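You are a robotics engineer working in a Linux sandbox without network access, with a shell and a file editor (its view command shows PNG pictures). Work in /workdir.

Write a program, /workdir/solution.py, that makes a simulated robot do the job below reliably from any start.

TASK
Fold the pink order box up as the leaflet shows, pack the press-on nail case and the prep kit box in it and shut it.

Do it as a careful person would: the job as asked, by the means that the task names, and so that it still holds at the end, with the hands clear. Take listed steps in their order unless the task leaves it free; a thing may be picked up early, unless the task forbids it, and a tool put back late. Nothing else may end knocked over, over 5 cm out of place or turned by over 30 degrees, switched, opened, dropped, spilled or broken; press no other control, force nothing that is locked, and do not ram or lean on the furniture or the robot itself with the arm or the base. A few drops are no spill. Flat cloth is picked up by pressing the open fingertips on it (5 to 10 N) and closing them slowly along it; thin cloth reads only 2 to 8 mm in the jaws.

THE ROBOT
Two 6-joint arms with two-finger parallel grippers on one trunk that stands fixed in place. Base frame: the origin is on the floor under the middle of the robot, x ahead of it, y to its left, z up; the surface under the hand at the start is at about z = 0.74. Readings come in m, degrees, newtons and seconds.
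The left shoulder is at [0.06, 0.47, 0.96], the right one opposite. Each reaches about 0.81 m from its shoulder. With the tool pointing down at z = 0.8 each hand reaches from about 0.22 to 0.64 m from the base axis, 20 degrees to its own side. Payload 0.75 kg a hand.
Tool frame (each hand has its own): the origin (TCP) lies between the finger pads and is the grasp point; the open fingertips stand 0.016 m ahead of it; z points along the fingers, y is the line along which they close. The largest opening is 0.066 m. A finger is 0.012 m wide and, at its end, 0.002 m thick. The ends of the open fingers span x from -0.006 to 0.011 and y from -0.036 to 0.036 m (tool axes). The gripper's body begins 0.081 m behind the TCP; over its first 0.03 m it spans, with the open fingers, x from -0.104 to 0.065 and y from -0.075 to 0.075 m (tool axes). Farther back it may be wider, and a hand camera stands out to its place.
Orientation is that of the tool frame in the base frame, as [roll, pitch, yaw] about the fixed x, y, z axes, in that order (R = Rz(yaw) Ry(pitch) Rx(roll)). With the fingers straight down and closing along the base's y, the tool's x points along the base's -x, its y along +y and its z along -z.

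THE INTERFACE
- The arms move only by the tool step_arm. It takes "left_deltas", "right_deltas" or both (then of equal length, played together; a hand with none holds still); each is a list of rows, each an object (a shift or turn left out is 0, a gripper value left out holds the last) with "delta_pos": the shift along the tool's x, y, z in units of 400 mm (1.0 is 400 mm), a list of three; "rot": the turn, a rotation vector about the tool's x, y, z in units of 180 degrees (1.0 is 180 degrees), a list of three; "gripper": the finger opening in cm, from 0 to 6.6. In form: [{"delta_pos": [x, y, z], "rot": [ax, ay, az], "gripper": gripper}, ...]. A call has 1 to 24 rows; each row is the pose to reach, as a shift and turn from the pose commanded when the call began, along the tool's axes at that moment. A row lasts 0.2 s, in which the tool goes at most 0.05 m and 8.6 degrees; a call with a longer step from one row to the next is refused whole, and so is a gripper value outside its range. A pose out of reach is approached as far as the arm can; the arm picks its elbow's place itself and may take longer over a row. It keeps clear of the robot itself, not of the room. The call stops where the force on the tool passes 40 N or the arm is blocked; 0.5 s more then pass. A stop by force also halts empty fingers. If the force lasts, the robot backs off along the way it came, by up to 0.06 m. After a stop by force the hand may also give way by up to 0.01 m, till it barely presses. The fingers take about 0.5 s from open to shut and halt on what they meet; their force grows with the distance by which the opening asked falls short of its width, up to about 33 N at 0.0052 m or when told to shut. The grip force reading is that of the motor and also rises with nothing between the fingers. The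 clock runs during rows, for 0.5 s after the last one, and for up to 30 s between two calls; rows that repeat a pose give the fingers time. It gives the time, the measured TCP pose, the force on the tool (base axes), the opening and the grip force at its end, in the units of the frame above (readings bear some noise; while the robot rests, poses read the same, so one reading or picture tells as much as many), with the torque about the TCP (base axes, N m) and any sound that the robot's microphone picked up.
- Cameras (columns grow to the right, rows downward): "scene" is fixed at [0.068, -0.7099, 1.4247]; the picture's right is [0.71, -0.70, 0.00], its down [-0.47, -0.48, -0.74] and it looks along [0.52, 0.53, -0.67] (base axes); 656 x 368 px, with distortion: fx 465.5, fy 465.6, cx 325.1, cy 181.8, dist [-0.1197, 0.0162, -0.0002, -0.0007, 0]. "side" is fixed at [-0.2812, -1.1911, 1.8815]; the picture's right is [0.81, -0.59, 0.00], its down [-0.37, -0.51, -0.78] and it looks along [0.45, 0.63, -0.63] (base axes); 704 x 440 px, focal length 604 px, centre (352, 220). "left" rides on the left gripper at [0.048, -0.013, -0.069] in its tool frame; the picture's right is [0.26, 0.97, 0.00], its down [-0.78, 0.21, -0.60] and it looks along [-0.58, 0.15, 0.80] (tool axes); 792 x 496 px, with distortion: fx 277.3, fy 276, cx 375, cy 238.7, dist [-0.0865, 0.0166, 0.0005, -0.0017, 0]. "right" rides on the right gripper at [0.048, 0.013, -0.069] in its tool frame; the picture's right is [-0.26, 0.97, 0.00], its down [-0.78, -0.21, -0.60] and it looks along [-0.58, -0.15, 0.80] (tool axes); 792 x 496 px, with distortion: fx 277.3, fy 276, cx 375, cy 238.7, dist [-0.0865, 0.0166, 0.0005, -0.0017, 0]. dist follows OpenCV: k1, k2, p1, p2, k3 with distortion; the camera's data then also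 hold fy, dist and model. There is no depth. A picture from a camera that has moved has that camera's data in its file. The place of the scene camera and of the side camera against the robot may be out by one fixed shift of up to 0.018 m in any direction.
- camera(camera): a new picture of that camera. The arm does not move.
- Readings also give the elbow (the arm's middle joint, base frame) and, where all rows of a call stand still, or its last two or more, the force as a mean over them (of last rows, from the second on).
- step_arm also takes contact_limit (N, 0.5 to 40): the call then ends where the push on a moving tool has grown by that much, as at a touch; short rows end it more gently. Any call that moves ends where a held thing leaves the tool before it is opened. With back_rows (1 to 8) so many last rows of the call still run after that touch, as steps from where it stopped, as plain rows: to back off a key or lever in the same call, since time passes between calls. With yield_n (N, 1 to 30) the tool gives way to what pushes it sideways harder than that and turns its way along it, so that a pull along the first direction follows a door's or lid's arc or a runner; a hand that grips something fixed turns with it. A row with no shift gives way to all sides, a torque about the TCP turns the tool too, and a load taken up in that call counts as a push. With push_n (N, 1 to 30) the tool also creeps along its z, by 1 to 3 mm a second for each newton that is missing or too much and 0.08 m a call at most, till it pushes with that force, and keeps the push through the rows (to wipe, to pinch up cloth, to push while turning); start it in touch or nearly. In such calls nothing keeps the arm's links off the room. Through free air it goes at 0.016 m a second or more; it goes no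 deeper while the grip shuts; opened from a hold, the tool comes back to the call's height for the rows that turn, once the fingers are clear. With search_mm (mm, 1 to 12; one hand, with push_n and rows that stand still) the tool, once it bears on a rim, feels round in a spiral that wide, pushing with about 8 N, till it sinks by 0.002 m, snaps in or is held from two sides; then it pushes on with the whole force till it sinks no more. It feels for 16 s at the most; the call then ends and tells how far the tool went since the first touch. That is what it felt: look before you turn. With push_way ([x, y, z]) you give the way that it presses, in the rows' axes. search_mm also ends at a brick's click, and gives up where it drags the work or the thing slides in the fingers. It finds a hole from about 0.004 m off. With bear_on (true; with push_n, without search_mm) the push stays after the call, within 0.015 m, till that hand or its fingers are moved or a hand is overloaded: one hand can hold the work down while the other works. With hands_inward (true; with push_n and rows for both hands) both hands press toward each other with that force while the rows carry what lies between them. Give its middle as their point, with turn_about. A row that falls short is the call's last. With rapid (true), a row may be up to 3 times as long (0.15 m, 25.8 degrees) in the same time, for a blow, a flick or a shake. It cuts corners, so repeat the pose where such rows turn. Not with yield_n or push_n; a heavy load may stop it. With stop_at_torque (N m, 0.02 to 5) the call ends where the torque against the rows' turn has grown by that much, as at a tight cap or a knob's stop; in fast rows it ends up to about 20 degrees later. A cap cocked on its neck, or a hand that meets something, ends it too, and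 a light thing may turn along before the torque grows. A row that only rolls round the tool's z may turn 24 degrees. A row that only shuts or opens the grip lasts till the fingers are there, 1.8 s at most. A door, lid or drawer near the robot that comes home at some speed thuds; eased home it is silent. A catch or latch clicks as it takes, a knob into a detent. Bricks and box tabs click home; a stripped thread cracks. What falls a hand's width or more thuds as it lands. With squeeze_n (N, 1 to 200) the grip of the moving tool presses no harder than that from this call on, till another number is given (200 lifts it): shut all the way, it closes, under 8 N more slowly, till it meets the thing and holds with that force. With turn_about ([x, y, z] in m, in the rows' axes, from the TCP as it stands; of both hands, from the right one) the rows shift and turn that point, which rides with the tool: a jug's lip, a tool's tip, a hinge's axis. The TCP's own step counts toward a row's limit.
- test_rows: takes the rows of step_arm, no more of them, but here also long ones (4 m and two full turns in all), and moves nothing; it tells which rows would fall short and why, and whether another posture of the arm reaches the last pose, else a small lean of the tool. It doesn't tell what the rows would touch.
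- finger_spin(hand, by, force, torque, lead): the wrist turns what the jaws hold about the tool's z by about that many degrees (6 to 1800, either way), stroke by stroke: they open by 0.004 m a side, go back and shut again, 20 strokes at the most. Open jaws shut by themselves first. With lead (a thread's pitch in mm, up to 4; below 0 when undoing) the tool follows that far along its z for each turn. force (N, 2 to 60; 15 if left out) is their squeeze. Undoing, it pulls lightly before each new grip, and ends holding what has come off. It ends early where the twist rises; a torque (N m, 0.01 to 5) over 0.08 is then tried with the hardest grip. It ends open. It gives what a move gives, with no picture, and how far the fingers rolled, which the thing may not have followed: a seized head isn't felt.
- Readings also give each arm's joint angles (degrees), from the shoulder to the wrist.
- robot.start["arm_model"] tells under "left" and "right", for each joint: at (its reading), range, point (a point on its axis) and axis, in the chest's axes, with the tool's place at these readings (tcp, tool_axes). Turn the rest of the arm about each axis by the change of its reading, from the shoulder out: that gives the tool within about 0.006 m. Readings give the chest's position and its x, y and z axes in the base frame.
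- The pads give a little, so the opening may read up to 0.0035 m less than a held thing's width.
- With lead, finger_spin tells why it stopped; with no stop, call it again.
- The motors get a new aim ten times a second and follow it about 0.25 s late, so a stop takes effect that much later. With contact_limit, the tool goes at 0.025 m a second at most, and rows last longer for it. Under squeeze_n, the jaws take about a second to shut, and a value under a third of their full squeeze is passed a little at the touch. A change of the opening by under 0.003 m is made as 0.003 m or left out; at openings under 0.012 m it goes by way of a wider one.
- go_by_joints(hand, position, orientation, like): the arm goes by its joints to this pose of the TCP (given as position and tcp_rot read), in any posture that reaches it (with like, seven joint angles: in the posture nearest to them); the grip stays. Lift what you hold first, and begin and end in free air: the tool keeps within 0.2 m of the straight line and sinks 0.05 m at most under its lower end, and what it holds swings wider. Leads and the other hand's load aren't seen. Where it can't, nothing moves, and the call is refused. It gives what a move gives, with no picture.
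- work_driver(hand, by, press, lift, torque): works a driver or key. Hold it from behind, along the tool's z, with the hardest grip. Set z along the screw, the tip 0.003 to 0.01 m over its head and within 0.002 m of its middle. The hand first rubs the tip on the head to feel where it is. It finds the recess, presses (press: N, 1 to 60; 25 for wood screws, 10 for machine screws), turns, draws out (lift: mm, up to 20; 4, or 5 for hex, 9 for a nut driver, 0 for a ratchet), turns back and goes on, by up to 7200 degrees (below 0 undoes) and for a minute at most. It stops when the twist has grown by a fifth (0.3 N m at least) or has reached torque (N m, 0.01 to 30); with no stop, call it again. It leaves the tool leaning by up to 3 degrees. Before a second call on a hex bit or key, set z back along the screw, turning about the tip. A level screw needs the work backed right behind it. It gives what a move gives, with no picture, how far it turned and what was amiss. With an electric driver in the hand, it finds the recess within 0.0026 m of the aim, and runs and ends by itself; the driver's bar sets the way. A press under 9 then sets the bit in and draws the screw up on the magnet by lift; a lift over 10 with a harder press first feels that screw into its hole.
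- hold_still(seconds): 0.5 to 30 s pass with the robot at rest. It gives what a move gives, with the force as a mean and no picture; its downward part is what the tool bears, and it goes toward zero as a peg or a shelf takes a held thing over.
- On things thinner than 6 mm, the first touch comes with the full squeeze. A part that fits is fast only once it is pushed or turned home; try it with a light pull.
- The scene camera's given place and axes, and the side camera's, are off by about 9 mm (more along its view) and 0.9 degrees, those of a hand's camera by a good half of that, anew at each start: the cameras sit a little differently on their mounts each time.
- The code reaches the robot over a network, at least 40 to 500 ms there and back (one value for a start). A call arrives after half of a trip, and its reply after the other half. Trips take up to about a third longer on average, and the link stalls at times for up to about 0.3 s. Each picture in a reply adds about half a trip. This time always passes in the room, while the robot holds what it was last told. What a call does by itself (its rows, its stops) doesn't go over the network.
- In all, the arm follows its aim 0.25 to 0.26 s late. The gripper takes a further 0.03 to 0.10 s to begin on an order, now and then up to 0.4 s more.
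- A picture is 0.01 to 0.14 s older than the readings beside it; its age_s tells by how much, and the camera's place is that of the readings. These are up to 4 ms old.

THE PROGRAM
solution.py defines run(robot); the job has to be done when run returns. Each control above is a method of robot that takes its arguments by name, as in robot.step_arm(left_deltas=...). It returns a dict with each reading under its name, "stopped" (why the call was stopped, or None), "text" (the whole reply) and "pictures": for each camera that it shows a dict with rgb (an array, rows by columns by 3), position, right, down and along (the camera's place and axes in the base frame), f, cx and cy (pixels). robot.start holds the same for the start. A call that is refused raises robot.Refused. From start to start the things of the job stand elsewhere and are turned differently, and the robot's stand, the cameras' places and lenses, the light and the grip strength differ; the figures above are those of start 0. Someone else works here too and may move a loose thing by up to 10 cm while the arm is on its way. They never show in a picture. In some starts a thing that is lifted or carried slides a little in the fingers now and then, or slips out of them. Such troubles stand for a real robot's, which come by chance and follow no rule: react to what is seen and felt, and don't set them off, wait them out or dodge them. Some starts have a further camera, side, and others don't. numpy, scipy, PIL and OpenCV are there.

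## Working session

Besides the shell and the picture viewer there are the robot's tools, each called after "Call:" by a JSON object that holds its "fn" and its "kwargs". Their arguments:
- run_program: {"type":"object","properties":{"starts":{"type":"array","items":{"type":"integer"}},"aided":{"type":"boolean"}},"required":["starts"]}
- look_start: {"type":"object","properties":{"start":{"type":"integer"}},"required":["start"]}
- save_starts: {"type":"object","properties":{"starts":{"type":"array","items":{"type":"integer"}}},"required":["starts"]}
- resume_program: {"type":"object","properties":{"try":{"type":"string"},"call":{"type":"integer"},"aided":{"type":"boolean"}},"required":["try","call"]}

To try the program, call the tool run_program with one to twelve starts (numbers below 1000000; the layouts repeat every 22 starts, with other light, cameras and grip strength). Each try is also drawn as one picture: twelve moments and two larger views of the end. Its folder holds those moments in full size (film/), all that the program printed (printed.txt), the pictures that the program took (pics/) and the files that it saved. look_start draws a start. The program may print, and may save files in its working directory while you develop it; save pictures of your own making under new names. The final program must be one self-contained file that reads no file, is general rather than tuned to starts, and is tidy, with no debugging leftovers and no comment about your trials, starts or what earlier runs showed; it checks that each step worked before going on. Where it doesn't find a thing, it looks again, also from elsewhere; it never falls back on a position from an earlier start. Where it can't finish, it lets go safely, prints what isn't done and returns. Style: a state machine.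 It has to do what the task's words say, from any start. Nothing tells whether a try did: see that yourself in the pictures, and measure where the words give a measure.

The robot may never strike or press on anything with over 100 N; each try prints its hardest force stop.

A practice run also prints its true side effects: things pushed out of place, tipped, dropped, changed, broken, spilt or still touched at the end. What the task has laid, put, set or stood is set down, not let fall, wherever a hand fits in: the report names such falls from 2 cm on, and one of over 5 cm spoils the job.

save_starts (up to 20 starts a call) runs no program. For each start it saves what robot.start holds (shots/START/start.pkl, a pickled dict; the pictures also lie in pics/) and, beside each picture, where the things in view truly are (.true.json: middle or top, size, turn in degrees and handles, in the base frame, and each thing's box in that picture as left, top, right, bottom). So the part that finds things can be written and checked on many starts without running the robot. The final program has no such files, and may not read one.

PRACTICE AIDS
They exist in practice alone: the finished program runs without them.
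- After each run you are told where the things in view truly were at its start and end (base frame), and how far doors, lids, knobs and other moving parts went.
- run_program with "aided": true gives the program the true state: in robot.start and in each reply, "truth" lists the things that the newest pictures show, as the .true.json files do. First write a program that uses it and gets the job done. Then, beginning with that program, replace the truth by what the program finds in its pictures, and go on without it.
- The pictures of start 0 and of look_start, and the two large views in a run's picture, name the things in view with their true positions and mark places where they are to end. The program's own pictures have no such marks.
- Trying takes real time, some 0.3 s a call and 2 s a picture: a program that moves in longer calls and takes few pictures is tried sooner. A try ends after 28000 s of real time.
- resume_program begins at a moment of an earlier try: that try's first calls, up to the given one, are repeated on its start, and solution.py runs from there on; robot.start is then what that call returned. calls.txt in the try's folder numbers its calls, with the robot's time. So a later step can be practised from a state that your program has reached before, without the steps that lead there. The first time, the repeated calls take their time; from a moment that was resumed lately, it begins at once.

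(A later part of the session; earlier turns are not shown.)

Call:
{"fn": "run_program", "kwargs": {"starts": [1,2,4,5,6,9,11,13], "aided": true}}

```text
start 1: the program ran to its end; ended at 1269 s after 395 calls; force stops 1, the hardest at 40 N; side effects: order board was pushed out of place; picture: runs/063_start1/film.png
truly, at the start (base frame, m): pink order box middle [0.36, -0.262, 0.741], turned -93.0 degrees; press-on nail case middle [0.287, 0.04, 0.754], turned -87.0 degrees; pink order box inside top [0.361, -0.262, 0.743], turned -93.0 degrees; prep kit box middle [0.361, 0.04, 0.754], turned -95.0 degrees; order board middle [0.325, 0.04, 0.743], turned -90.0 degrees; pink order box left side middle [0.366, -0.147, 0.741], turned to -0.0 degrees (shut 90.0, open 0.0); pink order box left front ear middle [0.274, -0.141, 0.741], turned to -0.0 degrees (shut 90.0, open 0.0); pink order box right back ear middle [0.446, -0.382, 0.741], turned to 0.0 degrees (shut 90.0, open 0.0); pink order box left back ear middle [0.459, -0.152, 0.741], turned to 0.0 degrees (shut 90.0, open 0.0); pink order box right side middle [0.353, -0.377, 0.741], turned to -0.0 degrees (shut 90.0, open 0.0); pink order box right lid wing middle [0.542, -0.375, 0.741], turned to 0.0 degrees (shut 90.0, open 0.0); pink order box back wall middle [0.455, -0.267, 0.741], turned to -0.0 degrees (shut 90.0, open 0.0); pink order box lid middle [0.545, -0.272, 0.741], turned to -0.0 degrees (shut 90.0, open 0.0); pink order box right front ear middle [0.261, -0.371, 0.741], turned to -0.0 degrees (shut 90.0, open 0.0); pink order box left lid wing middle [0.554, -0.17, 0.741], turned to 0.0 degrees (shut 90.0, open 0.0); pink order box lid flap middle [0.63, -0.277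, 0.741], turned to -0.0 degrees (shut 90.0, open 0.0)
truly, at the end (base frame, m): pink order box middle [0.305, -0.111, 0.741], turned 172.0 degrees; press-on nail case middle [0.312, -0.086, 0.751], turned 173.0 degrees; pink order box inside top [0.305, -0.113, 0.743], turned 172.0 degrees; prep kit box middle [0.304, -0.137, 0.751], turned 168.0 degrees; pink order box lid flap middle [0.281, -0.288, 0.879], turned to 52.1 degrees (shut 90.0, open 0.0); pink order box lid middle [0.285, -0.265, 0.804], turned to 48.7 degrees (shut 90.0, open 0.0); pink order box left lid wing middle [0.366, -0.259, 0.817], turned to 96.2 degrees (shut 90.0, open 0.0); pink order box right lid wing middle [0.205, -0.237, 0.817], turned to 89.3 degrees (shut 90.0, open 0.0); pink order box wall top middle [0.313, -0.048, 0.799], turned to 85.6 degrees (shut 90.0, open 0.0); pink order box front wall middle [0.314, -0.045, 0.77], turned to 89.5 degrees (shut 90.0, open 0.0); pink order box left back ear middle [0.353, -0.183, 0.77], turned to 86.9 degrees (shut 90.0, open 0.0); pink order box right front ear middle [0.256, -0.04, 0.77], turned to 89.6 degrees (shut 90.0, open 0.0); pink order box inner wall middle [0.313, -0.052, 0.771], turned to 93.6 degrees (shut 90.0, open 0.0); pink order box back wall middle [0.293, -0.205, 0.746], turned to 9.8 degrees (shut 90.0, open 0.0); pink order box right back ear middle [0.239, -0.168, 0.77], turned to 86.9 degrees (shut 90.0, open 0.0); pink order box left front ear middle [0.37, -0.056, 0.77], turned to 89.6 degrees (shut 90.0, open 0.0)
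truly, parts that move: pink order box left side turns from 90 (shut) to 0 (open) degrees: -0 at the start, -0 to 150.7 on the way, 89.8 at the end; pink order box left front ear turns from 90 (shut) to 0 (open) degrees: -0 at the start, -44 to 145.5 on the way, 89.6 at the end; pink order box right back ear turns from 90 (shut) to 0 (open) degrees: 0 at the start, -27.9 to 148 on the way, 86.9 at the end; pink order box left back ear turns from 90 (shut) to 0 (open) degrees: 0 at the start, -44 to 148.1 on the way, 86.9 at the end; pink order box right side turns from 90 (shut) to 0 (open) degrees: -0 at the start, -0 to 146.8 on the way, 89.1 at the end; pink order box right lid wing turns from 90 (shut) to 0 (open) degrees: 0 at the start, 0 to 149.3 on the way, 89.3 at the end; pink order box back wall turns from 90 (shut) to 0 (open) degrees: -0 at the start, -1.3 to 10.1 on the way, 9.8 at the end; pink order box lid turns from 90 (shut) to 0 (open) degrees: -0 at the start, -0.1 to 88.4 on the way, 48.7 at the end
Setback while trying to shut the lid: stopped in row 8 (right hand): the force on the tool passed its limit at 40 N (the readings are from after the stop); the 
Setback while trying to shut the lid: the left arm cannot reach its place
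Setback while trying to shut the lid: the left arm cannot reach its place
Setback while trying to shut the lid: the left arm cannot reach its place
Setback while trying to shut the lid: the left arm cannot reach its place
Setback while trying to shut the lid: the left arm cannot reach its place
Setback while trying to shut the lid: the left arm cannot reach its place
Setback while trying to shut the lid: the left arm cannot reach its place

start 2: the program ran to its end; ended at 1417 s after 438 calls; force stops 0; side effects: order board was pushed out of place; picture: runs/063_start2/film.png
truly, at the start (base frame, m): pink order box middle [0.389, -0.212, 0.741], turned -97.0 degrees; press-on nail case middle [0.337, 0.09, 0.754], turned -87.0 degrees; pink order box inside top [0.391, -0.212, 0.743], turned -97.0 degrees; prep kit box middle [0.411, 0.09, 0.754], turned -95.0 degrees; pink order box right side middle [0.375, -0.326, 0.741], turned to -0.0 degrees (shut 90.0, open 0.0); pink order box back wall middle [0.483, -0.223, 0.741], turned to -0.0 degrees (shut 90.0, open 0.0); pink order box right back ear middle [0.467, -0.337, 0.741], turned to 0.0 degrees (shut 90.0, open 0.0); pink order box front wall middle [0.294, -0.2, 0.741], turned to -0.0 degrees (shut 90.0, open 0.0); pink order box right front ear middle [0.283, -0.315, 0.741], turned to -0.0 degrees (shut 90.0, open 0.0); pink order box wall top middle [0.263, -0.197, 0.741], turned to -0.0 degrees (shut 90.0, open 0.0); pink order box left side middle [0.403, -0.097, 0.741], turned to -0.0 degrees (shut 90.0, open 0.0); pink order box lid middle [0.573, -0.234, 0.741], turned to -0.0 degrees (shut 90.0, open 0.0); pink order box left back ear middle [0.495, -0.109, 0.741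], turned to 0.0 degrees (shut 90.0, open 0.0); pink order box right lid wing middle [0.563, -0.337, 0.741], turned to 0.0 degrees (shut 90.0, open 0.0); pink order box inner wall middle [0.231, -0.193, 0.741], turned to -0.0 degrees (shut 90.0, open 0.0); pink order box left front ear middle [0.311, -0.087, 0.741], turned to -0.0 degrees (shut 90.0, open 0.0)
truly, at the end (base frame, m): pink order box middle [0.319, -0.11, 0.741], turned 180.0 degrees; press-on nail case middle [0.32, -0.084, 0.751], turned 179.0 degrees; pink order box inside top [0.319, -0.112, 0.743], turned 180.0 degrees; prep kit box middle [0.321, -0.132, 0.751], turned 179.0 degrees; pink order box lid flap middle [0.318, -0.224, 0.923], turned to 48.6 degrees (shut 90.0, open 0.0); pink order box wall top middle [0.319, -0.047, 0.799], turned to 86.6 degrees (shut 90.0, open 0.0); pink order box inner wall middle [0.319, -0.051, 0.771], turned to 92.7 degrees (shut 90.0, open 0.0); pink order box front wall middle [0.319, -0.043, 0.77], turned to 89.5 degrees (shut 90.0, open 0.0); pink order box left front ear middle [0.377, -0.047, 0.77], turned to 89.6 degrees (shut 90.0, open 0.0); pink order box right front ear middle [0.262, -0.046, 0.77], turned to 89.6 degrees (shut 90.0, open 0.0); pink order box lid middle [0.318, -0.227, 0.844], turned to 31.7 degrees (shut 90.0, open 0.0); pink order box left side middle [0.405, -0.111, 0.77], turned to 89.7 degrees (shut 90.0, open 0.0); pink order box right lid wing middle [0.237, -0.206, 0.851], turned to 93.6 degrees (shut 90.0, open 0.0); pink order box left lid wing middle [0.398, -0.208, 0.851], turned to 95.9 degrees (shut 90.0, open 0.0); pink order box right side middle [0.232, -0.11, 0.77], turned to 89.4 degrees (shut 90.0, open 0.0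); pink order box left back ear middle [0.376, -0.176, 0.77], turned to 86.7 degrees (shut 90.0, open 0.0)
truly, parts that move: pink order box right side turns from 90 (shut) to 0 (open) degrees: -0 at the start, -0 to 149.3 on the way, 89.4 at the end; pink order box back wall turns from 90 (shut) to 0 (open) degrees: -0 at the start, -1.4 to 91.3 on the way, 47.5 at the end; pink order box right back ear turns from 90 (shut) to 0 (open) degrees: 0 at the start, -38.2 to 148.3 on the way, 86.8 at the end; pink order box front wall turns from 90 (shut) to 0 (open) degrees: -0 at the start, -0.9 to 90.5 on the way, 89.5 at the end; pink order box right front ear turns from 90 (shut) to 0 (open) degrees: -0 at the start, -38.3 to 146.8 on the way, 89.6 at the end; pink order box wall top turns from 90 (shut) to 0 (open) degrees: -0 at the start, -0.1 to 98.3 on the way, 86.6 at the end; pink order box left side turns from 90 (shut) to 0 (open) degrees: -0 at the start, -0 to 149.2 on the way, 89.7 at the end; pink order box lid turns from 90 (shut) to 0 (open) degrees: -0 at the start, -0.6 to 60.4 on the way, 31.7 at the end
Setback while trying to shut the lid: the box cannot be made out
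Setback while trying to shut the lid: the box cannot be made out
Setback while trying to shut the lid: the left arm cannot reach its place
Setback while trying to shut the lid: the left arm cannot reach its place
Setback while backing off: the left arm cannot reach its place
Setback while trying to shut the lid: the left arm cannot reach its place
Setback while backing off: the left arm cannot reach its place
Setback while trying to shut the lid: the left arm cannot reach its place
Setback while backing off: the left arm cannot reach its place
Setback while trying to shut the lid: the left arm cannot reach its place
Setback while backing off: the left arm cannot reach its place
Setback while trying to shut the lid: the left arm cannot reach its place

start 4: the program ran to its end; ended at 1153 s after 382 calls; force stops 0; side effects: none; picture: runs/063_start4/film.png
truly, at the start (base frame, m): pink order box middle [0.35, -0.142, 0.741], turned -89.0 degrees; press-on nail case middle [0.287, 0.14, 0.754], turned -87.0 degrees; pink order box inside top [0.352, -0.142, 0.743], turned -89.0 degrees; prep kit box middle [0.361, 0.14, 0.754], turned -95.0 degrees; order board middle [0.325, 0.14, 0.743], turned -90.0 degrees; pink order box left side middle [0.349, -0.027, 0.741], turned to -0.0 degrees (shut 90.0, open 0.0); pink order box front wall middle [0.255, -0.143, 0.741], turned to -0.0 degrees (shut 90.0, open 0.0); pink order box left back ear middle [0.442, -0.026, 0.741], turned to 0.0 degrees (shut 90.0, open 0.0); pink order box wall top middle [0.223, -0.143, 0.741], turned to -0.0 degrees (shut 90.0, open 0.0); pink order box right side middle [0.352, -0.257, 0.741], turned to -0.0 degrees (shut 90.0, open 0.0); pink order box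 right front ear middle [0.259, -0.258, 0.741], turned to -0.0 degrees (shut 90.0, open 0.0); pink order box inner wall middle [0.192, -0.144, 0.741], turned to -0.0 degrees (shut 90.0, open 0.0); pink order box back wall middle [0.446, -0.141, 0.741], turned to -0.0 degrees (shut 90.0, open 0.0); pink order box left front ear middle [0.257, -0.028, 0.741], turned to -0.0 degrees (shut 90.0, open 0.0); pink order box right back ear middle [0.444, -0.256, 0.741], turned to 0.0 degrees (shut 90.0, open 0.0); pink order box left lid wing middle [0.538, -0.037, 0.741], turned to 0.0 degrees (shut 90.0, open 0.0)
truly, at the end (base frame, m): pink order box middle [0.315, -0.11, 0.741], turned 180.0 degrees; press-on nail case middle [0.319, -0.086, 0.751], turned -180.0 degrees; pink order box inside top [0.315, -0.112, 0.743], turned 180.0 degrees; prep kit box middle [0.317, -0.145, 0.751], turned -180.0 degrees; pink order box wall top middle [0.315, -0.046, 0.799], turned to 86.8 degrees (shut 90.0, open 0.0); pink order box front wall middle [0.315, -0.043, 0.77], turned to 89.5 degrees (shut 90.0, open 0.0); pink order box back wall middle [0.314, -0.177, 0.77], turned to 88.0 degrees (shut 90.0, open 0.0); pink order box inner wall middle [0.315, -0.05, 0.771], turned to 92.4 degrees (shut 90.0, open 0.0); pink order box lid flap middle [0.315, -0.055, 0.768], turned to 84.7 degrees (shut 90.0, open 0.0); pink order box right front ear middle [0.258, -0.046, 0.77], turned to 89.6 degrees (shut 90.0, open 0.0); pink order box left front ear middle [0.373, -0.047, 0.77], turned to 89.6 degrees (shut 90.0, open 0.0); pink order box left back ear middle [0.371, -0.174, 0.77], turned to 89.6 degrees (shut 90.0, open 0.0); pink order box right back ear middle [0.257, -0.173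, 0.77], turned to 89.6 degrees (shut 90.0, open 0.0); pink order box lid middle [0.315, -0.117, 0.795], turned to 95.1 degrees (shut 90.0, open 0.0); order board middle [0.325, 0.149, 0.743], turned -91.0 degrees; pink order box left lid wing middle [0.395, -0.116, 0.774], turned to 94.2 degrees (shut 90.0, open 0.0)
truly, parts that move: pink order box left side turns from 90 (shut) to 0 (open) degrees: -0 at the start, -0 to 152.9 on the way, 89.8 at the end; pink order box front wall turns from 90 (shut) to 0 (open) degrees: -0 at the start, -0.6 to 90.6 on the way, 89.5 at the end; pink order box left back ear turns from 90 (shut) to 0 (open) degrees: 0 at the start, -52.8 to 141.4 on the way, 89.6 at the end; pink order box wall top turns from 90 (shut) to 0 (open) degrees: -0 at the start, -0.1 to 98.3 on the way, 86.8 at the end; pink order box right side turns from 90 (shut) to 0 (open) degrees: -0 at the start, -0 to 146.7 on the way, 89.8 at the end; pink order box right front ear turns from 90 (shut) to 0 (open) degrees: -0 at the start, -27.9 to 147.7 on the way, 89.6 at the end; pink order box inner wall turns from 90 (shut) to 0 (open) degrees: -0 at the start, -0 to 110.6 on the way, 92.4 at the end; pink order box back wall turns from 90 (shut) to 0 (open) degrees: -0 at the start, -1.7 to 90.4 on the way, 88 at the end
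Setback while trying to fold the ears in: the right hand holds 8.5 mm
The box is folded, packed and shut.

start 5: the program ran to its end; ended at 1225 s after 398 calls; force stops 0; side effects: none; picture: runs/063_start5/film.png
truly, at the start (base frame, m): pink order box middle [0.335, -0.162, 0.741], turned -85.0 degrees; press-on nail case middle [0.287, 0.14, 0.754], turned -87.0 degrees; pink order box inside top [0.337, -0.161, 0.743], turned -85.0 degrees; prep kit box middle [0.361, 0.14, 0.754], turned -95.0 degrees; pink order box right side middle [0.346, -0.276, 0.741], turned to -0.0 degrees (shut 90.0, open 0.0); pink order box right back ear middle [0.438, -0.268, 0.741], turned to 0.0 degrees (shut 90.0, open 0.0); pink order box right front ear middle [0.253, -0.284, 0.741], turned to -0.0 degrees (shut 90.0, open 0.0); pink order box back wall middle [0.43, -0.153, 0.741], turned to -0.0 degrees (shut 90.0, open 0.0); pink order box front wall middle [0.24, -0.17, 0.741], turned to -0.0 degrees (shut 90.0, open 0.0); pink order box wall top middle [0.209, -0.173, 0.741], turned to -0.0 degrees (shut 90.0, open 0.0); pink order box inner wall middle [0.177, -0.176, 0.741], turned to -0.0 degrees (shut 90.0, open 0.0); pink order box right lid wing middle [0.532, -0.247, 0.741], turned to 0.0 degrees (shut 90.0, open 0.0); pink order box left side middle [0.325, -0.047, 0.741], turned to -0.0 degrees (shut 90.0, open 0.0); order board middle [0.325, 0.14, 0.743], turned -90.0 degrees; pink order box lid middle [0.52, -0.145, 0.741], turned to -0.0 degrees (shut 90.0, open 0.0); pink order box left back ear middle [0.417, -0.039, 0.741], turned to 0.0 degrees (shut 90.0, open 0.0)
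truly, at the end (base frame, m): pink order box middle [0.309, -0.109, 0.741], turned -180.0 degrees; press-on nail case middle [0.31, -0.083, 0.751], turned -180.0 degrees; pink order box inside top [0.309, -0.111, 0.743], turned -180.0 degrees; prep kit box middle [0.312, -0.139, 0.751], turned -179.0 degrees; pink order box wall top middle [0.309, -0.045, 0.799], turned to 87.6 degrees (shut 90.0, open 0.0); pink order box front wall middle [0.309, -0.042, 0.77], turned to 89.5 degrees (shut 90.0, open 0.0); pink order box back wall middle [0.31, -0.177, 0.77], turned to 88.0 degrees (shut 90.0, open 0.0); pink order box inner wall middle [0.309, -0.049, 0.771], turned to 91.7 degrees (shut 90.0, open 0.0); pink order box lid flap middle [0.309, -0.054, 0.768], turned to 84.7 degrees (shut 90.0, open 0.0); pink order box right front ear middle [0.252, -0.046, 0.77], turned to 89.6 degrees (shut 90.0, open 0.0); pink order box left front ear middle [0.366, -0.045, 0.77], turned to 89.6 degrees (shut 90.0, open 0.0); pink order box left back ear middle [0.367, -0.172, 0.77], turned to 89.5 degrees (shut 90.0, open 0.0); pink order box right back ear middle [0.252, -0.173, 0.77], turned to 89.6 degrees (shut 90.0, open 0.0); order board middle [0.323, 0.145, 0.743], turned -91.0 degrees; pink order box lid middle [0.309, -0.116, 0.795], turned to 95.1 degrees (shut 90.0, open 0.0); pink order box left lid wing middle [0.39, -0.114, 0.774], turned to 94.3 degrees (shut 90.0, open 0.0)
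truly, parts that move: pink order box right side turns from 90 (shut) to 0 (open) degrees: -0 at the start, -0 to 147.7 on the way, 89.8 at the end; pink order box right back ear turns from 90 (shut) to 0 (open) degrees: 0 at the start, -31.5 to 146.7 on the way, 89.6 at the end; pink order box right front ear turns from 90 (shut) to 0 (open) degrees: -0 at the start, -31.5 to 147 on the way, 89.6 at the end; pink order box back wall turns from 90 (shut) to 0 (open) degrees: -0 at the start, -1.3 to 90.5 on the way, 88 at the end; pink order box front wall turns from 90 (shut) to 0 (open) degrees: -0 at the start, -0 to 90.4 on the way, 89.5 at the end; pink order box wall top turns from 90 (shut) to 0 (open) degrees: -0 at the start, -0.2 to 98.3 on the way, 87.6 at the end; pink order box inner wall turns from 90 (shut) to 0 (open) degrees: -0 at the start, -0 to 109.1 on the way, 91.7 at the end; pink order box right lid wing turns from 90 (shut) to 0 (open) degrees: 0 at the start, 0 to 151.7 on the way, 90.2 at the end
The box is folded, packed and shut.

start 6: the program ran to its end; ended at 1116 s after 384 calls; force stops 1, the hardest at 40 N; side effects: none; picture: runs/063_start6/film.png
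truly, at the start (base frame, m): pink order box middle [0.369, -0.259, 0.741], turned -84.0 degrees; press-on nail case middle [0.287, 0.04, 0.754], turned -87.0 degrees; pink order box inside top [0.371, -0.259, 0.743], turned -84.0 degrees; prep kit box middle [0.361, 0.04, 0.754], turned -95.0 degrees; order board middle [0.325, 0.04, 0.743], turned -90.0 degrees; pink order box right side middle [0.382, -0.374, 0.741], turned to -0.0 degrees (shut 90.0, open 0.0); pink order box right front ear middle [0.29, -0.383, 0.741], turned to -0.0 degrees (shut 90.0, open 0.0); pink order box front wall middle [0.275, -0.269, 0.741], turned to -0.0 degrees (shut 90.0, open 0.0); pink order box right back ear middle [0.474, -0.364, 0.741], turned to 0.0 degrees (shut 90.0, open 0.0); pink order box left front ear middle [0.265, -0.155, 0.741], turned to -0.0 degrees (shut 90.0, open 0.0); pink order box left side middle [0.357, -0.145, 0.741], turned to -0.0 degrees (shut 90.0, open 0.0); pink order box wall top middle [0.243, -0.273, 0.741], turned to -0.0 degrees (shut 90.0, open 0.0); pink order box back wall middle [0.464, -0.249, 0.741], turned to -0.0 degrees (shut 90.0, open 0.0); pink order box inner wall middle [0.212, -0.276, 0.741], turned to -0.0 degrees (shut 90.0, open 0.0); pink order box left back ear middle [0.449, -0.135, 0.741], turned to 0.0 degrees (shut 90.0, open 0.0); pink order box right lid wing middle [0.568, -0.341, 0.741], turned to 0.0 degrees (shut 90.0, open 0.0)
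truly, at the end (base frame, m): pink order box middle [0.32, -0.109, 0.741], turned -180.0 degrees; press-on nail case middle [0.324, -0.079, 0.751], turned -178.0 degrees; pink order box inside top [0.32, -0.111, 0.743], turned -180.0 degrees; prep kit box middle [0.327, -0.143, 0.751], turned -179.0 degrees; pink order box wall top middle [0.32, -0.045, 0.799], turned to 87.6 degrees (shut 90.0, open 0.0); pink order box lid flap middle [0.32, -0.054, 0.783], turned to 90.7 degrees (shut 90.0, open 0.0); order board middle [0.327, 0.065, 0.743], turned -90.0 degrees; pink order box front wall middle [0.32, -0.042, 0.77], turned to 89.5 degrees (shut 90.0, open 0.0); pink order box inner wall middle [0.32, -0.049, 0.771], turned to 91.7 degrees (shut 90.0, open 0.0); pink order box back wall middle [0.321, -0.177, 0.77], turned to 87.5 degrees (shut 90.0, open 0.0); pink order box right front ear middle [0.263, -0.046, 0.77], turned to 89.6 degrees (shut 90.0, open 0.0); pink order box left front ear middle [0.377, -0.045, 0.77], turned to 89.6 degrees (shut 90.0, open 0.0); pink order box right back ear middle [0.263, -0.173, 0.77], turned to 89.5 degrees (shut 90.0, open 0.0); pink order box left back ear middle [0.378, -0.172, 0.77], turned to 89.5 degrees (shut 90.0, open 0.0); pink order box lid middle [0.32, -0.116, 0.803], turned to 88.5 degrees (shut 90.0, open 0.0); pink order box left lid wing middle [0.401, -0.112, 0.782], turned to 94.4 degrees (shut 90.0, open 0.0)
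truly, parts that move: pink order box right side turns from 90 (shut) to 0 (open) degrees: -0 at the start, -0 to 146.7 on the way, 90 at the end; pink order box right front ear turns from 90 (shut) to 0 (open) degrees: -0 at the start, -27.9 to 147 on the way, 89.6 at the end; pink order box front wall turns from 90 (shut) to 0 (open) degrees: -0 at the start, -1.3 to 90.6 on the way, 89.5 at the end; pink order box right back ear turns from 90 (shut) to 0 (open) degrees: 0 at the start, -27.9 to 146.4 on the way, 89.5 at the end; pink order box left front ear turns from 90 (shut) to 0 (open) degrees: -0 at the start, -36.3 to 143.5 on the way, 89.6 at the end; pink order box left side turns from 90 (shut) to 0 (open) degrees: -0 at the start, -0 to 148.7 on the way, 90 at the end; pink order box wall top turns from 90 (shut) to 0 (open) degrees: -0 at the start, -0.2 to 98.3 on the way, 87.6 at the end; pink order box back wall turns from 90 (shut) to 0 (open) degrees: -0 at the start, -1.8 to 90.5 on the way, 87.5 at the end
Setback while trying to fold the sides up: stopped in row 8 (right hand): the force on the tool passed its limit at 40 N (the readings are from after the stop);
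The box is folded, packed and shut.

start 9: the program ran to its end; ended at 1344 s after 449 calls; force stops 0; side effects: order board was pushed out of place; order box is still touched; order box front is still touched; order box inner is still touched; order box back is still touched; picture: runs/063_start9/film.png
truly, at the start (base frame, m): pink order box middle [0.357, -0.25, 0.741], turned -95.0 degrees; press-on nail case middle [0.287, 0.04, 0.754], turned -87.0 degrees; pink order box inside top [0.359, -0.25, 0.743], turned -95.0 degrees; prep kit box middle [0.361, 0.04, 0.754], turned -95.0 degrees; order board middle [0.325, 0.04, 0.743], turned -90.0 degrees; pink order box right back ear middle [0.439, -0.373, 0.741], turned to 0.0 degrees (shut 90.0, open 0.0); pink order box left front ear middle [0.275, -0.127, 0.741], turned to -0.0 degrees (shut 90.0, open 0.0); pink order box right side middle [0.347, -0.365, 0.741], turned to -0.0 degrees (shut 90.0, open 0.0); pink order box right lid wing middle [0.535, -0.369, 0.741], turned to 0.0 degrees (shut 90.0, open 0.0); pink order box left side middle [0.367, -0.135, 0.741], turned to -0.0 degrees (shut 90.0, open 0.0); pink order box back wall middle [0.452, -0.258, 0.741], turned to -0.0 degrees (shut 90.0, open 0.0); pink order box lid middle [0.541, -0.266, 0.741], turned to -0.0 degrees (shut 90.0, open 0.0); pink order box right front ear middle [0.254, -0.356, 0.741], turned to -0.0 degrees (shut 90.0, open 0.0); pink order box left back ear middle [0.459, -0.144, 0.741], turned to 0.0 degrees (shut 90.0, open 0.0); pink order box lid flap middle [0.626, -0.274, 0.741], turned to -0.0 degrees (shut 90.0, open 0.0); pink order box front wall middle [0.262, -0.241, 0.741],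 turned to -0.0 degrees (shut 90.0, open 0.0)
truly, at the end (base frame, m): pink order box middle [0.314, -0.038, 0.742], turned -170.0 degrees; press-on nail case middle [0.287, 0.287, 0.754], turned -88.0 degrees; pink order box inside top [0.314, -0.04, 0.743], turned -170.0 degrees; prep kit box middle [0.361, 0.286, 0.754], turned -96.0 degrees; pink order box front wall middle [0.302, 0.027, 0.771], turned to 90.0 degrees (shut 90.0, open 0.0); pink order box inner wall middle [0.304, 0.014, 0.778], turned to 125.6 degrees (shut 90.0, open 0.0); pink order box back wall middle [0.331, -0.132, 0.741], turned to 0.4 degrees (shut 90.0, open 0.0); pink order box wall top middle [0.303, 0.025, 0.802], turned to 35.0 degrees (shut 90.0, open 0.0); pink order box left front ear middle [0.36, 0.034, 0.772], turned to 89.6 degrees (shut 90.0, open 0.0); pink order box right front ear middle [0.246, 0.014, 0.772], turned to 89.6 degrees (shut 90.0, open 0.0); pink order box lid middle [0.347, -0.22, 0.743], turned to 1.9 degrees (shut 90.0, open 0.0); pink order box left back ear middle [0.383, -0.093, 0.771], turned to 83.9 degrees (shut 90.0, open 0.0); pink order box right back ear middle [0.269, -0.115, 0.771], turned to 81.8 degrees (shut 90.0, open 0.0); pink order box left side middle [0.4, -0.023, 0.771], turned to 88.2 degrees (shut 90.0, open 0.0); pink order box right side middle [0.228, -0.054, 0.771], turned to 88.1 degrees (shut 90.0, open 0.0); pink order box left lid wing middle [0.449, -0.205, 0.744], turned to 0.7 degrees (shut 90.0, open 0.0)
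truly, parts that move: pink order box right back ear turns from 90 (shut) to 0 (open) degrees: 0 at the start, -26.9 to 148.5 on the way, 81.8 at the end; pink order box left front ear turns from 90 (shut) to 0 (open) degrees: -0 at the start, -36 to 142.6 on the way, 89.6 at the end; pink order box right side turns from 90 (shut) to 0 (open) degrees: -0 at the start, -0 to 145.9 on the way, 88.1 at the end; pink order box right lid wing turns from 90 (shut) to 0 (open) degrees: 0 at the start, 0 to 0.1 on the way, 0.1 at the end; pink order box left side turns from 90 (shut) to 0 (open) degrees: -0 at the start, -0 to 148.7 on the way, 88.2 at the end; pink order box back wall turns from 90 (shut) to 0 (open) degrees: -0 at the start, -1.9 to 9.3 on the way, 0.4 at the end; pink order box lid turns from 90 (shut) to 0 (open) degrees: -0 at the start, -0.2 to 15.7 on the way, 1.9 at the end; pink order box right front ear turns from 90 (shut) to 0 (open) degrees: -0 at the start, -26.9 to 146.7 on the way, 89.6 at the end
Setback while trying to fold the inner wall down and lock it: the left hand holds 23.8 mm
Setback while trying to fold the inner wall down and lock it: the left hand holds 23.1 mm
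Setback while trying to fold the inner wall down and lock it: the left hand holds 23.3 mm
Setback while trying to fold the inner wall down and lock it: the left hand holds 23.1 mm
Setback while trying to fold the inner wall down and lock it: the left hand holds 23.1 mm
Setback while trying to fold the inner wall down and lock it: the left hand holds 23.1 mm
Setback while trying to fold the inner wall down and lock it: the left hand holds 23.3 mm
Setback while trying to fold the inner wall down and lock it: the left hand holds 23.8 mm

start 11: the program ran to its end; ended at 1120 s after 369 calls; force stops 0; side effects: none; picture: runs/063_start11/film.png
truly, at the start (base frame, m): pink order box middle [0.381, -0.145, 0.741], turned -92.0 degrees; press-on nail case middle [0.287, 0.14, 0.754], turned -87.0 degrees; pink order box inside top [0.383, -0.145, 0.743], turned -92.0 degrees; prep kit box middle [0.361, 0.14, 0.754], turned -95.0 degrees; pink order box right side middle [0.377, -0.261, 0.741], turned to -0.0 degrees (shut 90.0, open 0.0); pink order box right front ear middle [0.284, -0.257, 0.741], turned to -0.0 degrees (shut 90.0, open 0.0); pink order box front wall middle [0.286, -0.142, 0.741], turned to -0.0 degrees (shut 90.0, open 0.0); pink order box right back ear middle [0.469, -0.264, 0.741], turned to 0.0 degrees (shut 90.0, open 0.0); pink order box wall top middle [0.254, -0.141, 0.741], turned to -0.0 degrees (shut 90.0, open 0.0); pink order box back wall middle [0.476, -0.149, 0.741], turned to -0.0 degrees (shut 90.0, open 0.0); pink order box inner wall middle [0.222, -0.14, 0.741], turned to -0.0 degrees (shut 90.0, open 0.0); pink order box left side middle [0.385, -0.03, 0.741], turned to -0.0 degrees (shut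 90.0, open 0.0); pink order box left front ear middle [0.293, -0.027, 0.741], turned to -0.0 degrees (shut 90.0, open 0.0); pink order box right lid wing middle [0.565, -0.255, 0.741], turned to 0.0 degrees (shut 90.0, open 0.0); order board middle [0.325, 0.14, 0.743], turned -90.0 degrees; pink order box lid middle [0.566, -0.152, 0.741], turned to -0.0 degrees (shut 90.0, open 0.0)
truly, at the end (base frame, m): pink order box middle [0.323, -0.108, 0.741], turned 179.0 degrees; press-on nail case middle [0.327, -0.079, 0.751], turned -178.0 degrees; pink order box inside top [0.323, -0.109, 0.743], turned 179.0 degrees; prep kit box middle [0.327, -0.14, 0.751], turned -180.0 degrees; pink order box wall top middle [0.324, -0.044, 0.799], turned to 86.5 degrees (shut 90.0, open 0.0); pink order box lid flap middle [0.324, -0.053, 0.783], turned to 90.7 degrees (shut 90.0, open 0.0); pink order box front wall middle [0.324, -0.041, 0.77], turned to 89.5 degrees (shut 90.0, open 0.0); pink order box inner wall middle [0.324, -0.048, 0.771], turned to 92.8 degrees (shut 90.0, open 0.0); pink order box back wall middle [0.322, -0.176, 0.77], turned to 87.5 degrees (shut 90.0, open 0.0); pink order box right front ear middle [0.266, -0.044, 0.77], turned to 89.6 degrees (shut 90.0, open 0.0); pink order box left front ear middle [0.381, -0.045, 0.77], turned to 89.6 degrees (shut 90.0, open 0.0); pink order box left back ear middle [0.379, -0.172, 0.77], turned to 89.4 degrees (shut 90.0, open 0.0); pink order box right back ear middle [0.264, -0.17, 0.77], turned to 89.4 degrees (shut 90.0, open 0.0); pink order box lid middle [0.323, -0.115, 0.803], turned to 88.5 degrees (shut 90.0, open 0.0); order board middle [0.326, 0.144, 0.743], turned -91.0 degrees; pink order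 box right lid wing middle [0.242, -0.11, 0.782], turned to 92.0 degrees (shut 90.0, open 0.0)
truly, parts that move: pink order box right side turns from 90 (shut) to 0 (open) degrees: -0 at the start, -0 to 148.8 on the way, 89.1 at the end; pink order box right front ear turns from 90 (shut) to 0 (open) degrees: -0 at the start, -36.6 to 147.3 on the way, 89.6 at the end; pink order box front wall turns from 90 (shut) to 0 (open) degrees: -0 at the start, -1.6 to 90.5 on the way, 89.5 at the end; pink order box right back ear turns from 90 (shut) to 0 (open) degrees: 0 at the start, -36.5 to 143.1 on the way, 89.4 at the end; pink order box wall top turns from 90 (shut) to 0 (open) degrees: -0 at the start, -0.1 to 98.3 on the way, 86.5 at the end; pink order box back wall turns from 90 (shut) to 0 (open) degrees: -0 at the start, -1.7 to 90.5 on the way, 87.5 at the end; pink order box inner wall turns from 90 (shut) to 0 (open) degrees: -0 at the start, -0 to 109.5 on the way, 92.8 at the end; pink order box left side turns from 90 (shut) to 0 (open) degrees: -0 at the start, -0 to 148.2 on the way, 89.2 at the end
The box is folded, packed and shut.

start 13: the program ran to its end; ended at 1333 s after 429 calls; force stops 0; side effects: none; picture: runs/063_start13/film.png
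truly, at the start (base frame, m): pink order box middle [0.344, -0.156, 0.741], turned -87.0 degrees; press-on nail case middle [0.287, 0.14, 0.754], turned -87.0 degrees; pink order box inside top [0.346, -0.156, 0.743], turned -87.0 degrees; prep kit box middle [0.361, 0.14, 0.754], turned -95.0 degrees; pink order box right back ear middle [0.442, -0.267, 0.741], turned to 0.0 degrees (shut 90.0, open 0.0); pink order box right lid wing middle [0.537, -0.251, 0.741], turned to 0.0 degrees (shut 90.0, open 0.0); pink order box back wall middle [0.439, -0.152, 0.741], turned to -0.0 degrees (shut 90.0, open 0.0); pink order box right side middle [0.349, -0.271, 0.741], turned to -0.0 degrees (shut 90.0, open 0.0); pink order box lid middle [0.529, -0.148, 0.741], turned to -0.0 degrees (shut 90.0, open 0.0); order board middle [0.325, 0.14, 0.743], turned -90.0 degrees; pink order box right front ear middle [0.257, -0.275, 0.741], turned to -0.0 degrees (shut 90.0, open 0.0); pink order box lid flap middle [0.615, -0.144, 0.741], turned to -0.0 degrees (shut 90.0, open 0.0); pink order box left back ear middle [0.432, -0.037, 0.741], turned to 0.0 degrees (shut 90.0, open 0.0); pink order box front wall middle [0.249, -0.16, 0.741], turned to -0.0 degrees (shut 90.0, open 0.0); pink order box left lid wing middle [0.528, -0.045, 0.741], turned to 0.0 degrees (shut 90.0, open 0.0); pink order box left side middle [0.339, -0.041, 0.741], turned to -0.0 degrees (shut 90.0, open 0.0)
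truly, at the end (base frame, m): pink order box middle [0.32, -0.112, 0.741], turned 180.0 degrees; press-on nail case middle [0.324, -0.085, 0.751], turned -178.0 degrees; pink order box inside top [0.32, -0.113, 0.743], turned 180.0 degrees; prep kit box middle [0.322, -0.143, 0.751], turned 180.0 degrees; pink order box wall top middle [0.32, -0.048, 0.799], turned to 87.2 degrees (shut 90.0, open 0.0); pink order box lid flap middle [0.32, -0.057, 0.783], turned to 90.7 degrees (shut 90.0, open 0.0); pink order box front wall middle [0.32, -0.045, 0.77], turned to 89.5 degrees (shut 90.0, open 0.0); pink order box back wall middle [0.319, -0.18, 0.77], turned to 87.5 degrees (shut 90.0, open 0.0); pink order box inner wall middle [0.32, -0.052, 0.771], turned to 92.1 degrees (shut 90.0, open 0.0); pink order box left front ear middle [0.378, -0.049, 0.77], turned to 89.6 degrees (shut 90.0, open 0.0); pink order box right front ear middle [0.263, -0.048, 0.77], turned to 89.6 degrees (shut 90.0, open 0.0); pink order box right back ear middle [0.262, -0.175, 0.77], turned to 89.4 degrees (shut 90.0, open 0.0); pink order box left back ear middle [0.377, -0.176, 0.77], turned to 89.4 degrees (shut 90.0, open 0.0); pink order box lid middle [0.32, -0.119, 0.803], turned to 88.5 degrees (shut 90.0, open 0.0); order board middle [0.325, 0.145, 0.743], turned -91.0 degrees; pink order box right lid wing middle [0.241, -0.114, 0.782], turned to 99.3 degrees (shut 90.0, open 0.0)
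truly, parts that move: pink order box right back ear turns from 90 (shut) to 0 (open) degrees: 0 at the start, -40.1 to 147.5 on the way, 89.4 at the end; pink order box right lid wing turns from 90 (shut) to 0 (open) degrees: 0 at the start, 0 to 167 on the way, 99.3 at the end; pink order box back wall turns from 90 (shut) to 0 (open) degrees: -0 at the start, -1.4 to 90.4 on the way, 87.5 at the end; pink order box right side turns from 90 (shut) to 0 (open) degrees: -0 at the start, -0 to 149.7 on the way, 89.4 at the end; pink order box lid turns from 90 (shut) to 0 (open) degrees: -0 at the start, -0.2 to 88.6 on the way, 88.5 at the end; pink order box right front ear turns from 90 (shut) to 0 (open) degrees: -0 at the start, -40.2 to 146.4 on the way, 89.6 at the end; pink order box lid flap turns from 90 (shut) to 0 (open) degrees: -0 at the start, -0.9 to 98.1 on the way, 90.7 at the end; pink order box left back ear turns from 90 (shut) to 0 (open) degrees: 0 at the start, -46.3 to 145.3 on the way, 89.4 at the end
The box is folded, packed and shut.
```

```bash
cd /workdir; for s in 1 2; do echo "== $s"; grep -v "SIGHT\|FIND" runs/063_start$s/log.txt | awk '/STEP PACK 3|STEP SHUT/{p=1} p' | head -14 | cut -c1-260; done; echo == 9;  grep -v "SIGHT\|FIND" runs/063_start9/log.txt | awk '/STEP FRONT_WALL 2/{p=1} p' | head -10 | cut -c1-260
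```

```text
== 1
[339 1143] STEP PACK 3 real 2679
[349 1166] STEP PACK 4 real 2732
[351 1168] STEP PACK 5 real 2736
[351 1168] STEP SHUT 1 real 2736
[364 1205] LOOK true (319.4 -112.0 -89.3) fw=90 wt=86 iw=93 bw=5 lid=12 f=51 ls=90 rs=89 lfe=90 rfe=90 lbe=87 rbe=86 lw=96 rw=89 | err (1.3 0.5 -0.6) wt+3 iw-4 lfe-6 rfe-7 sup 354/560 0.5s 
[364 1205] STEP SHUT 2 real 2813
[373 1235] ODD shut1593/raise_lid1617 {'stopped': 'stopped in row 8 (right hand): the force on the tool passed its limit at 40 N (the readings are from after the stop); the commanded pose is now the measured one'}
[373 1235] PRINT Setback while trying to shut the lid: stopped in row 8 (right hand): the force on the tool passed its limit at 40 N (the readings are from after the stop); the commanded pose is now the measured one
[373 1235] SETBACK at  true (319.0 -114.0 -90.0) fw=90 wt=86 iw=94 bw=5 lid=88 f=78 ls=90 rs=89 lfe=90 rfe=90 lbe=94 rbe=86 lw=96 rw=89
[375 1239] STEP SHUT 3 real 2911
[379 1246] LOOK true (306.4 -110.2 -97.3) fw=90 wt=86 iw=94 bw=10 lid=53 f=53 ls=90 rs=89 lfe=90 rfe=90 lbe=87 rbe=87 lw=96 rw=89 | err (0.7 0.6 0.3) wt+4 iw-4 lid+3 lfe-6 rfe-6 sup 295/501 5.3s 
[379 1246] PRINT Setback while trying to shut the lid: the left arm cannot reach its place
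[379 1246] SETBACK at  true (305.0 -111.0 -98.0) fw=90 wt=86 iw=94 bw=10 lid=53 f=53 ls=90 rs=89 lfe=90 rfe=90 lbe=87 rbe=87 lw=96 rw=89
[382 1258] STEP SHUT 4 real 2974
== 2
[364 1237] STEP PACK 3 real 2946
[374 1259] STEP PACK 4 real 3001
[376 1261] STEP PACK 5 real 3005
[376 1261] STEP SHUT 1 real 3005
[389 1298] LOOK true (310.8 -111.4 -90.0) fw=90 wt=88 iw=91 bw=12 f=52 ls=90 rs=90 lfe=90 rfe=90 lbe=86 rbe=86 lw=96 rw=94 | err (0.5 1.3 0.1) lfe-6 rfe-6 sup 321/523 0.5s 
[389 1298] STEP SHUT 2 real 3077
[422 1371] LOOK none; true (316.7 -9.4 -92.0) fw=90 wt=87 iw=92 bw=49 lid=32 f=49 ls=90 rs=89 lfe=90 rfe=90 lbe=86 rbe=87 lw=96 rw=94
[422 1371] PRINT Setback while trying to shut the lid: the box cannot be made out
[422 1371] SETBACK at  true (320.0 -9.0 -92.0) fw=90 wt=87 iw=92 bw=49 lid=32 f=49 ls=90 rs=89 lfe=90 rfe=90 lbe=86 rbe=87 lw=96 rw=94
[422 1371] STEP SHUT 3 real 3303
[424 1371] LOOK none; true (316.7 -9.4 -92.0) fw=90 wt=87 iw=92 bw=49 lid=32 f=49 ls=90 rs=89 lfe=90 rfe=90 lbe=86 rbe=87 lw=96 rw=94
[424 1371] PRINT Setback while trying to shut the lid: the box cannot be made out
[424 1371] SETBACK at  true (320.0 -9.0 -92.0) fw=90 wt=87 iw=92 bw=49 lid=32 f=49 ls=90 rs=89 lfe=90 rfe=90 lbe=86 rbe=87 lw=96 rw=94
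[424 1371] STEP SHUT 4 real 3316
== 9
[180 645] STEP FRONT_WALL 2 real 1519
[180 645] STEP INNER_WALL 1 real 1519
[191 678] ODD inner_wall1436/gather_front1425 {'stopped': 'stopped in row 3 (left hand): the held thing left the tool; the commanded pose is now the measured one'}
[215 728] LOOK true (344.6 -5.2 -87.0) fw=52 wt=39 iw=69 ls=88 rs=88 lfe=86 rfe=86 lbe=84 rbe=82 | err (-0.9 0.8 -0.2) wt-25 iw+25 f+4 lfe+9 rfe+5 sup 410/552 5.8s 
[215 728] STEP INNER_WALL 2 real 1750
[230 774] PRINT Setback while trying to fold the inner wall down and lock it: the left hand holds 23.8 mm
[230 774] SETBACK at  true (353.0 -6.0 -87.0) fw=90 wt=35 iw=126 ls=88 rs=88 lfe=90 rfe=90 lbe=84 rbe=82
[233 780] STEP INNER_WALL 3 real 1896
[237 787] LOOK true (340.6 -8.3 -86.0) fw=52 wt=38 iw=75 ls=88 rs=88 lfe=86 rfe=86 lbe=84 rbe=82 | err (-0.2 0.2 0.1) wt+25 iw-32 f+4 lfe+7 rfe+6 sup 410/592 5.7s 
[248 825] ODD inner_wall1436/gather_front1425 {'stopped': 'stopped in row 3 (left hand): the held thing left the tool; the commanded pose is now the measured one'}
```

```bash
cd /workdir; for s in 1 2 4 5 6 9 11 13; do echo "$s: $(grep STEP runs/063_start$s/log.txt | awk '{print $4}' | uniq -c | awk '{printf "%s%s ", substr($2,1,5), $1}') $(tail -1 runs/063_start$s/log.txt | grep -o 'real.*') moved:$(grep -c MOVED runs/063_start$s/log.txt)"; done
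```

```text
1: SURVE1 CLEAR2 FETCH3 SIDES3 EARS4 FRONT2 INNER2 BACK_2 WINGS8 PACK5 SHUT9  real 3009 moved:0
2: SURVE1 CLEAR2 FETCH5 SIDES4 EARS4 FRONT2 INNER2 BACK_2 WINGS8 PACK5 SHUT9  real 3383 moved:0
4: SURVE1 CLEAR2 FETCH2 SIDES3 EARS5 FRONT2 INNER2 BACK_2 WINGS5 PACK5 SHUT3 TIDY2  real 2668 moved:0
5: SURVE1 CLEAR2 FETCH2 SIDES5 EARS4 FRONT2 INNER2 BACK_2 WINGS5 PACK5 SHUT3 TIDY2  real 2882 moved:0
6: SURVE1 CLEAR2 FETCH3 SIDES4 EARS4 FRONT2 INNER2 BACK_2 WINGS5 PACK5 SHUT3 TIDY2  real 2681 moved:0
9: SURVE1 CLEAR2 FETCH4 SIDES3 EARS4 FRONT2 INNER11  real 3433 moved:0
11: SURVE1 CLEAR2 FETCH3 SIDES3 EARS4 FRONT2 INNER2 BACK_2 WINGS5 PACK5 SHUT3 TIDY2  real 2638 moved:0
13: SURVE1 CLEAR2 FETCH2 SIDES4 EARS4 FRONT2 INNER2 BACK_2 WINGS9 PACK5 SHUT3 TIDY2  real 3120 moved:0
```

```bash
cd /workdir/dev; python3 cl.py 63 2 397 420 | cut -c1-150; echo; python3 cl.py 63 1 371 374 | cut -c1-170
```

```text
397 raise_lid1616/wait784  B315,-109,-90 L(-62,1,29.6) e(-1,1,-0) w8 R(59,-1,163.3) e(-0,-1,2) w0 fw=90 wt=88 iw=92 bw=89 lid=7 f=52 ls=90 rs=90 lfe=9
398 raise_lid1617          B315,-109,-90 R(70,1,116.6) e(-1,0,3) w0 bw=87 lbe=89
399 raise_lid1619          B315,-109,-90 R(76,1,109.4) e(-0,1,5) w20 
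400 raise_lid1619          B315,-109,-90 R(81,2,99.7) e(-0,1,5) w42 rbe=89
401 raise_lid1619          B315,-109,-90 R(86,2,90.0) e(0,1,5) w64 
402 raise_lid1620          B315,-109,-90 R(68,2,86.8) e(-0,2,4) w64 bw=90 lid=16
403 raise_lid1621          B317,-111,-90 L(-59,0,27.9) e(-4,2,-2) w25 R(65,-0,86.5) e(-1,1,4) w64 lid=10
404 raise_lid1622          B316,-116,-90 L(-71,-1,54.6) e(-4,-0,-5) w23 lid=5
405 raise_lid1623          B327,-102,-89 L(-69,-1,41.9) e(-17,9,-18) w23 R(64,1,81.9) e(9,13,14) w63 lid=36 f=49 lbe=115 rbe=115
406 tuck_flap1630          B318,-36,-90 L(-49,-4,77.9) e(1,-1,3) w25 R(118,1,81.0) e(-3,4,13) w64 bw=69 lid=17 lbe=88 rbe=88
407 tuck_flap1631          B318,-36,-90 L(11,-3,123.0) e(-0,-0,1) w0 
408 tuck_flap1633          B318,-36,-90 L(13,-2,111.6) e(-0,0,2) w0 
409 tuck_flap1633          B318,-35,-90 L(17,-2,104.6) e(-1,1,2) w0 R(118,0,80.3) e(-3,3,13) w64 
410 tuck_flap1633          B318,-35,-90 L(21,-2,99.0) e(-0,1,2) w0 R(120,0,78.6) e(-2,3,12) w64 
411 tuck_flap1633          B318,-33,-90 L(25,-2,91.8) e(-1,1,2) w0 R(121,-0,76.7) e(-2,3,11) w64 
412 tuck_flap1633          B318,-31,-90 L(29,-2,86.7) e(1,1,4) w0 R(122,1,76.1) e(-2,3,12) w64 
413 tuck_flap1633          B318,-29,-90 L(28,-4,70.5) e(0,-1,2) w0 R(125,-1,63.2) e(-0,2,3) w64 bw=66
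414 tuck_flap1634          B318,-28,-90 L(15,-4,69.6) e(-0,-2,-1) w0 R(126,-1,62.7) e(0,2,3) w64 
415 tuck_flap1635          B318,-28,-90 L(-104,-4,113.7) e(2,-1,4) w0 
416 tuck_flap1637          B320,-10,-92 L(-87,-9,113.4) e(1,-1,3) w0 R(146,1,46.1) e(3,1,-2) w64 bw=34 lid=60 lbe=86
417 tuck_flap1638/wait784  B320,-10,-92 
418 tuck_flap1639          B320,-9,-92 R(175,1,118.2) e(0,-1,-0) w64 bw=49 lid=32
419 look1130/retire1099    B320,-9,-92 L(-46,-8,174.9) e(1,-1,5) w66 R(252,4,171.8) e(-0,-0,2) w64 
420 look1130/retire1099    B320,-9,-92 

371 raise_lid1614          B318,-115,-90 L(-63,1,27.9) e(1,-0,-2) w9 R(58,-0,160.6) e(2,-0,-1) w0 fw=90 wt=86 iw=94 bw=5 lid=72 f=51 ls=90 rs=89 lfe=90 rfe=90 lbe=86 rbe=
372 raise_lid1616/wait784  B318,-115,-90 
373 raise_lid1617          B319,-114,-90 L(-64,1,27.9) e(-1,1,-2) w9 R(66,2,139.6) e(-3,3,26) w0 lid=88 f=78 lbe=94
374                        B319,-113,-90 L(-63,1,27.9) e(-0,0,0) w23 R(67,2,139.5) e(0,0,-0) w0 
```

```bash
cd /workdir; for s in 1 2 13 4; do grep -v "SIGHT\|FIND\|STEP" runs/063_start$s/log.txt | awk '/ f=[45]/{p=1} p' | grep LOOK | sed -E 's/LOOK true \([^)]*\) fw=.. wt=.. iw=.. //; s/ ls=.*rbe=..//; s/\| err \([^)]*\)//; s/ (wt|iw|lfe|rfe)[+-][0-9]+//g; s/sup.*//' | head -9 | tr '\n' ';' | cut -c1-420; echo; done
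```

```text
[231 760] bw=8 lid=12 f=51  lid-3 f+4 ;[241 791] bw=8 lid=13 f=51  fw+5 lid-3 lbe-3 ;[257 844] bw=6 lid=12 f=51 lw=96  fw+5 lid-3 lbe-3 lw-31 ;[270 894] bw=6 lid=12 f=51 lw=96  fw+5 lid-3 lw-31 ;[283 947] bw=5 lid=12 f=51 lw=96  fw+5 lw-30 ;[296 997] bw=5 lid=12 f=51 lw=96  fw+4 lw-31 ;[310 1049] bw=5 lid=11 f=51 lw=96  fw+5 ;[325 1104] bw=5 lid=11 f=51 lw=96 rw=89  fw+5 ;[364 1205] bw=5 lid=12 f=51 lw=96 rw=89  ;

[259 868] bw=16 f=52  ;[269 897] bw=15 f=52  fw+4 ;[285 949] bw=13 f=52 lw=95  fw+3 lw-29 ;[297 996] bw=13 f=52 lw=96  fw+3 lw-29 ;[309 1044] bw=12 f=52 lw=96  fw+3 lw-29 ;[321 1091] bw=12 f=52 lw=96  fw+4 lw-29 ;[334 1144] bw=12 f=52 lw=96  fw+4 ;[350 1198] bw=12 f=52 lw=96 rw=94  fw+4 ;[389 1298] bw=12 f=52 lw=96 rw=94  ;

[238 754] bw=15 f=53  ;[248 782] bw=14 f=52  ;[264 832] bw=12 f=52 lw=93  lw-28 ;[276 878] bw=12 f=52 lw=96  rbe-3 lw-30 ;[288 925] bw=12 f=52 lw=96  lw-30 ;[301 973] bw=11 f=52 lw=96  lw-30 ;[315 1022] bw=11 f=52 lw=96  ;[330 1074] bw=11 f=52 lw=96 rw=88  ;[342 1121] bw=11 f=52 lw=96 rw=100  ;

[242 765] bw=14 lid=4 f=51  ;[252 794] bw=12 lid=4 f=51  fw+3 ;[268 844] bw=10 lid=2 f=51 lw=94  fw+4 lw-29 ;[280 892] bw=10 lid=2 f=51 lw=96  fw+3 ;[295 942] bw=10 lid=2 f=51 lw=95 rw=90  fw+4 lbe-3 ;[334 1036] bw=10 lid=2 f=51 lw=95 rw=90  ;[367 1107] bw=88 lid=95 f=85 lw=94 rw=90  bw+5 lid-11 f-17 lbe-5 rbe-8 ;[382 1152] bw=88 lid=95 f=85 lw=94 rw=90  bw+9 lid-13 f-15 lbe-6 rbe-10 ;
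```

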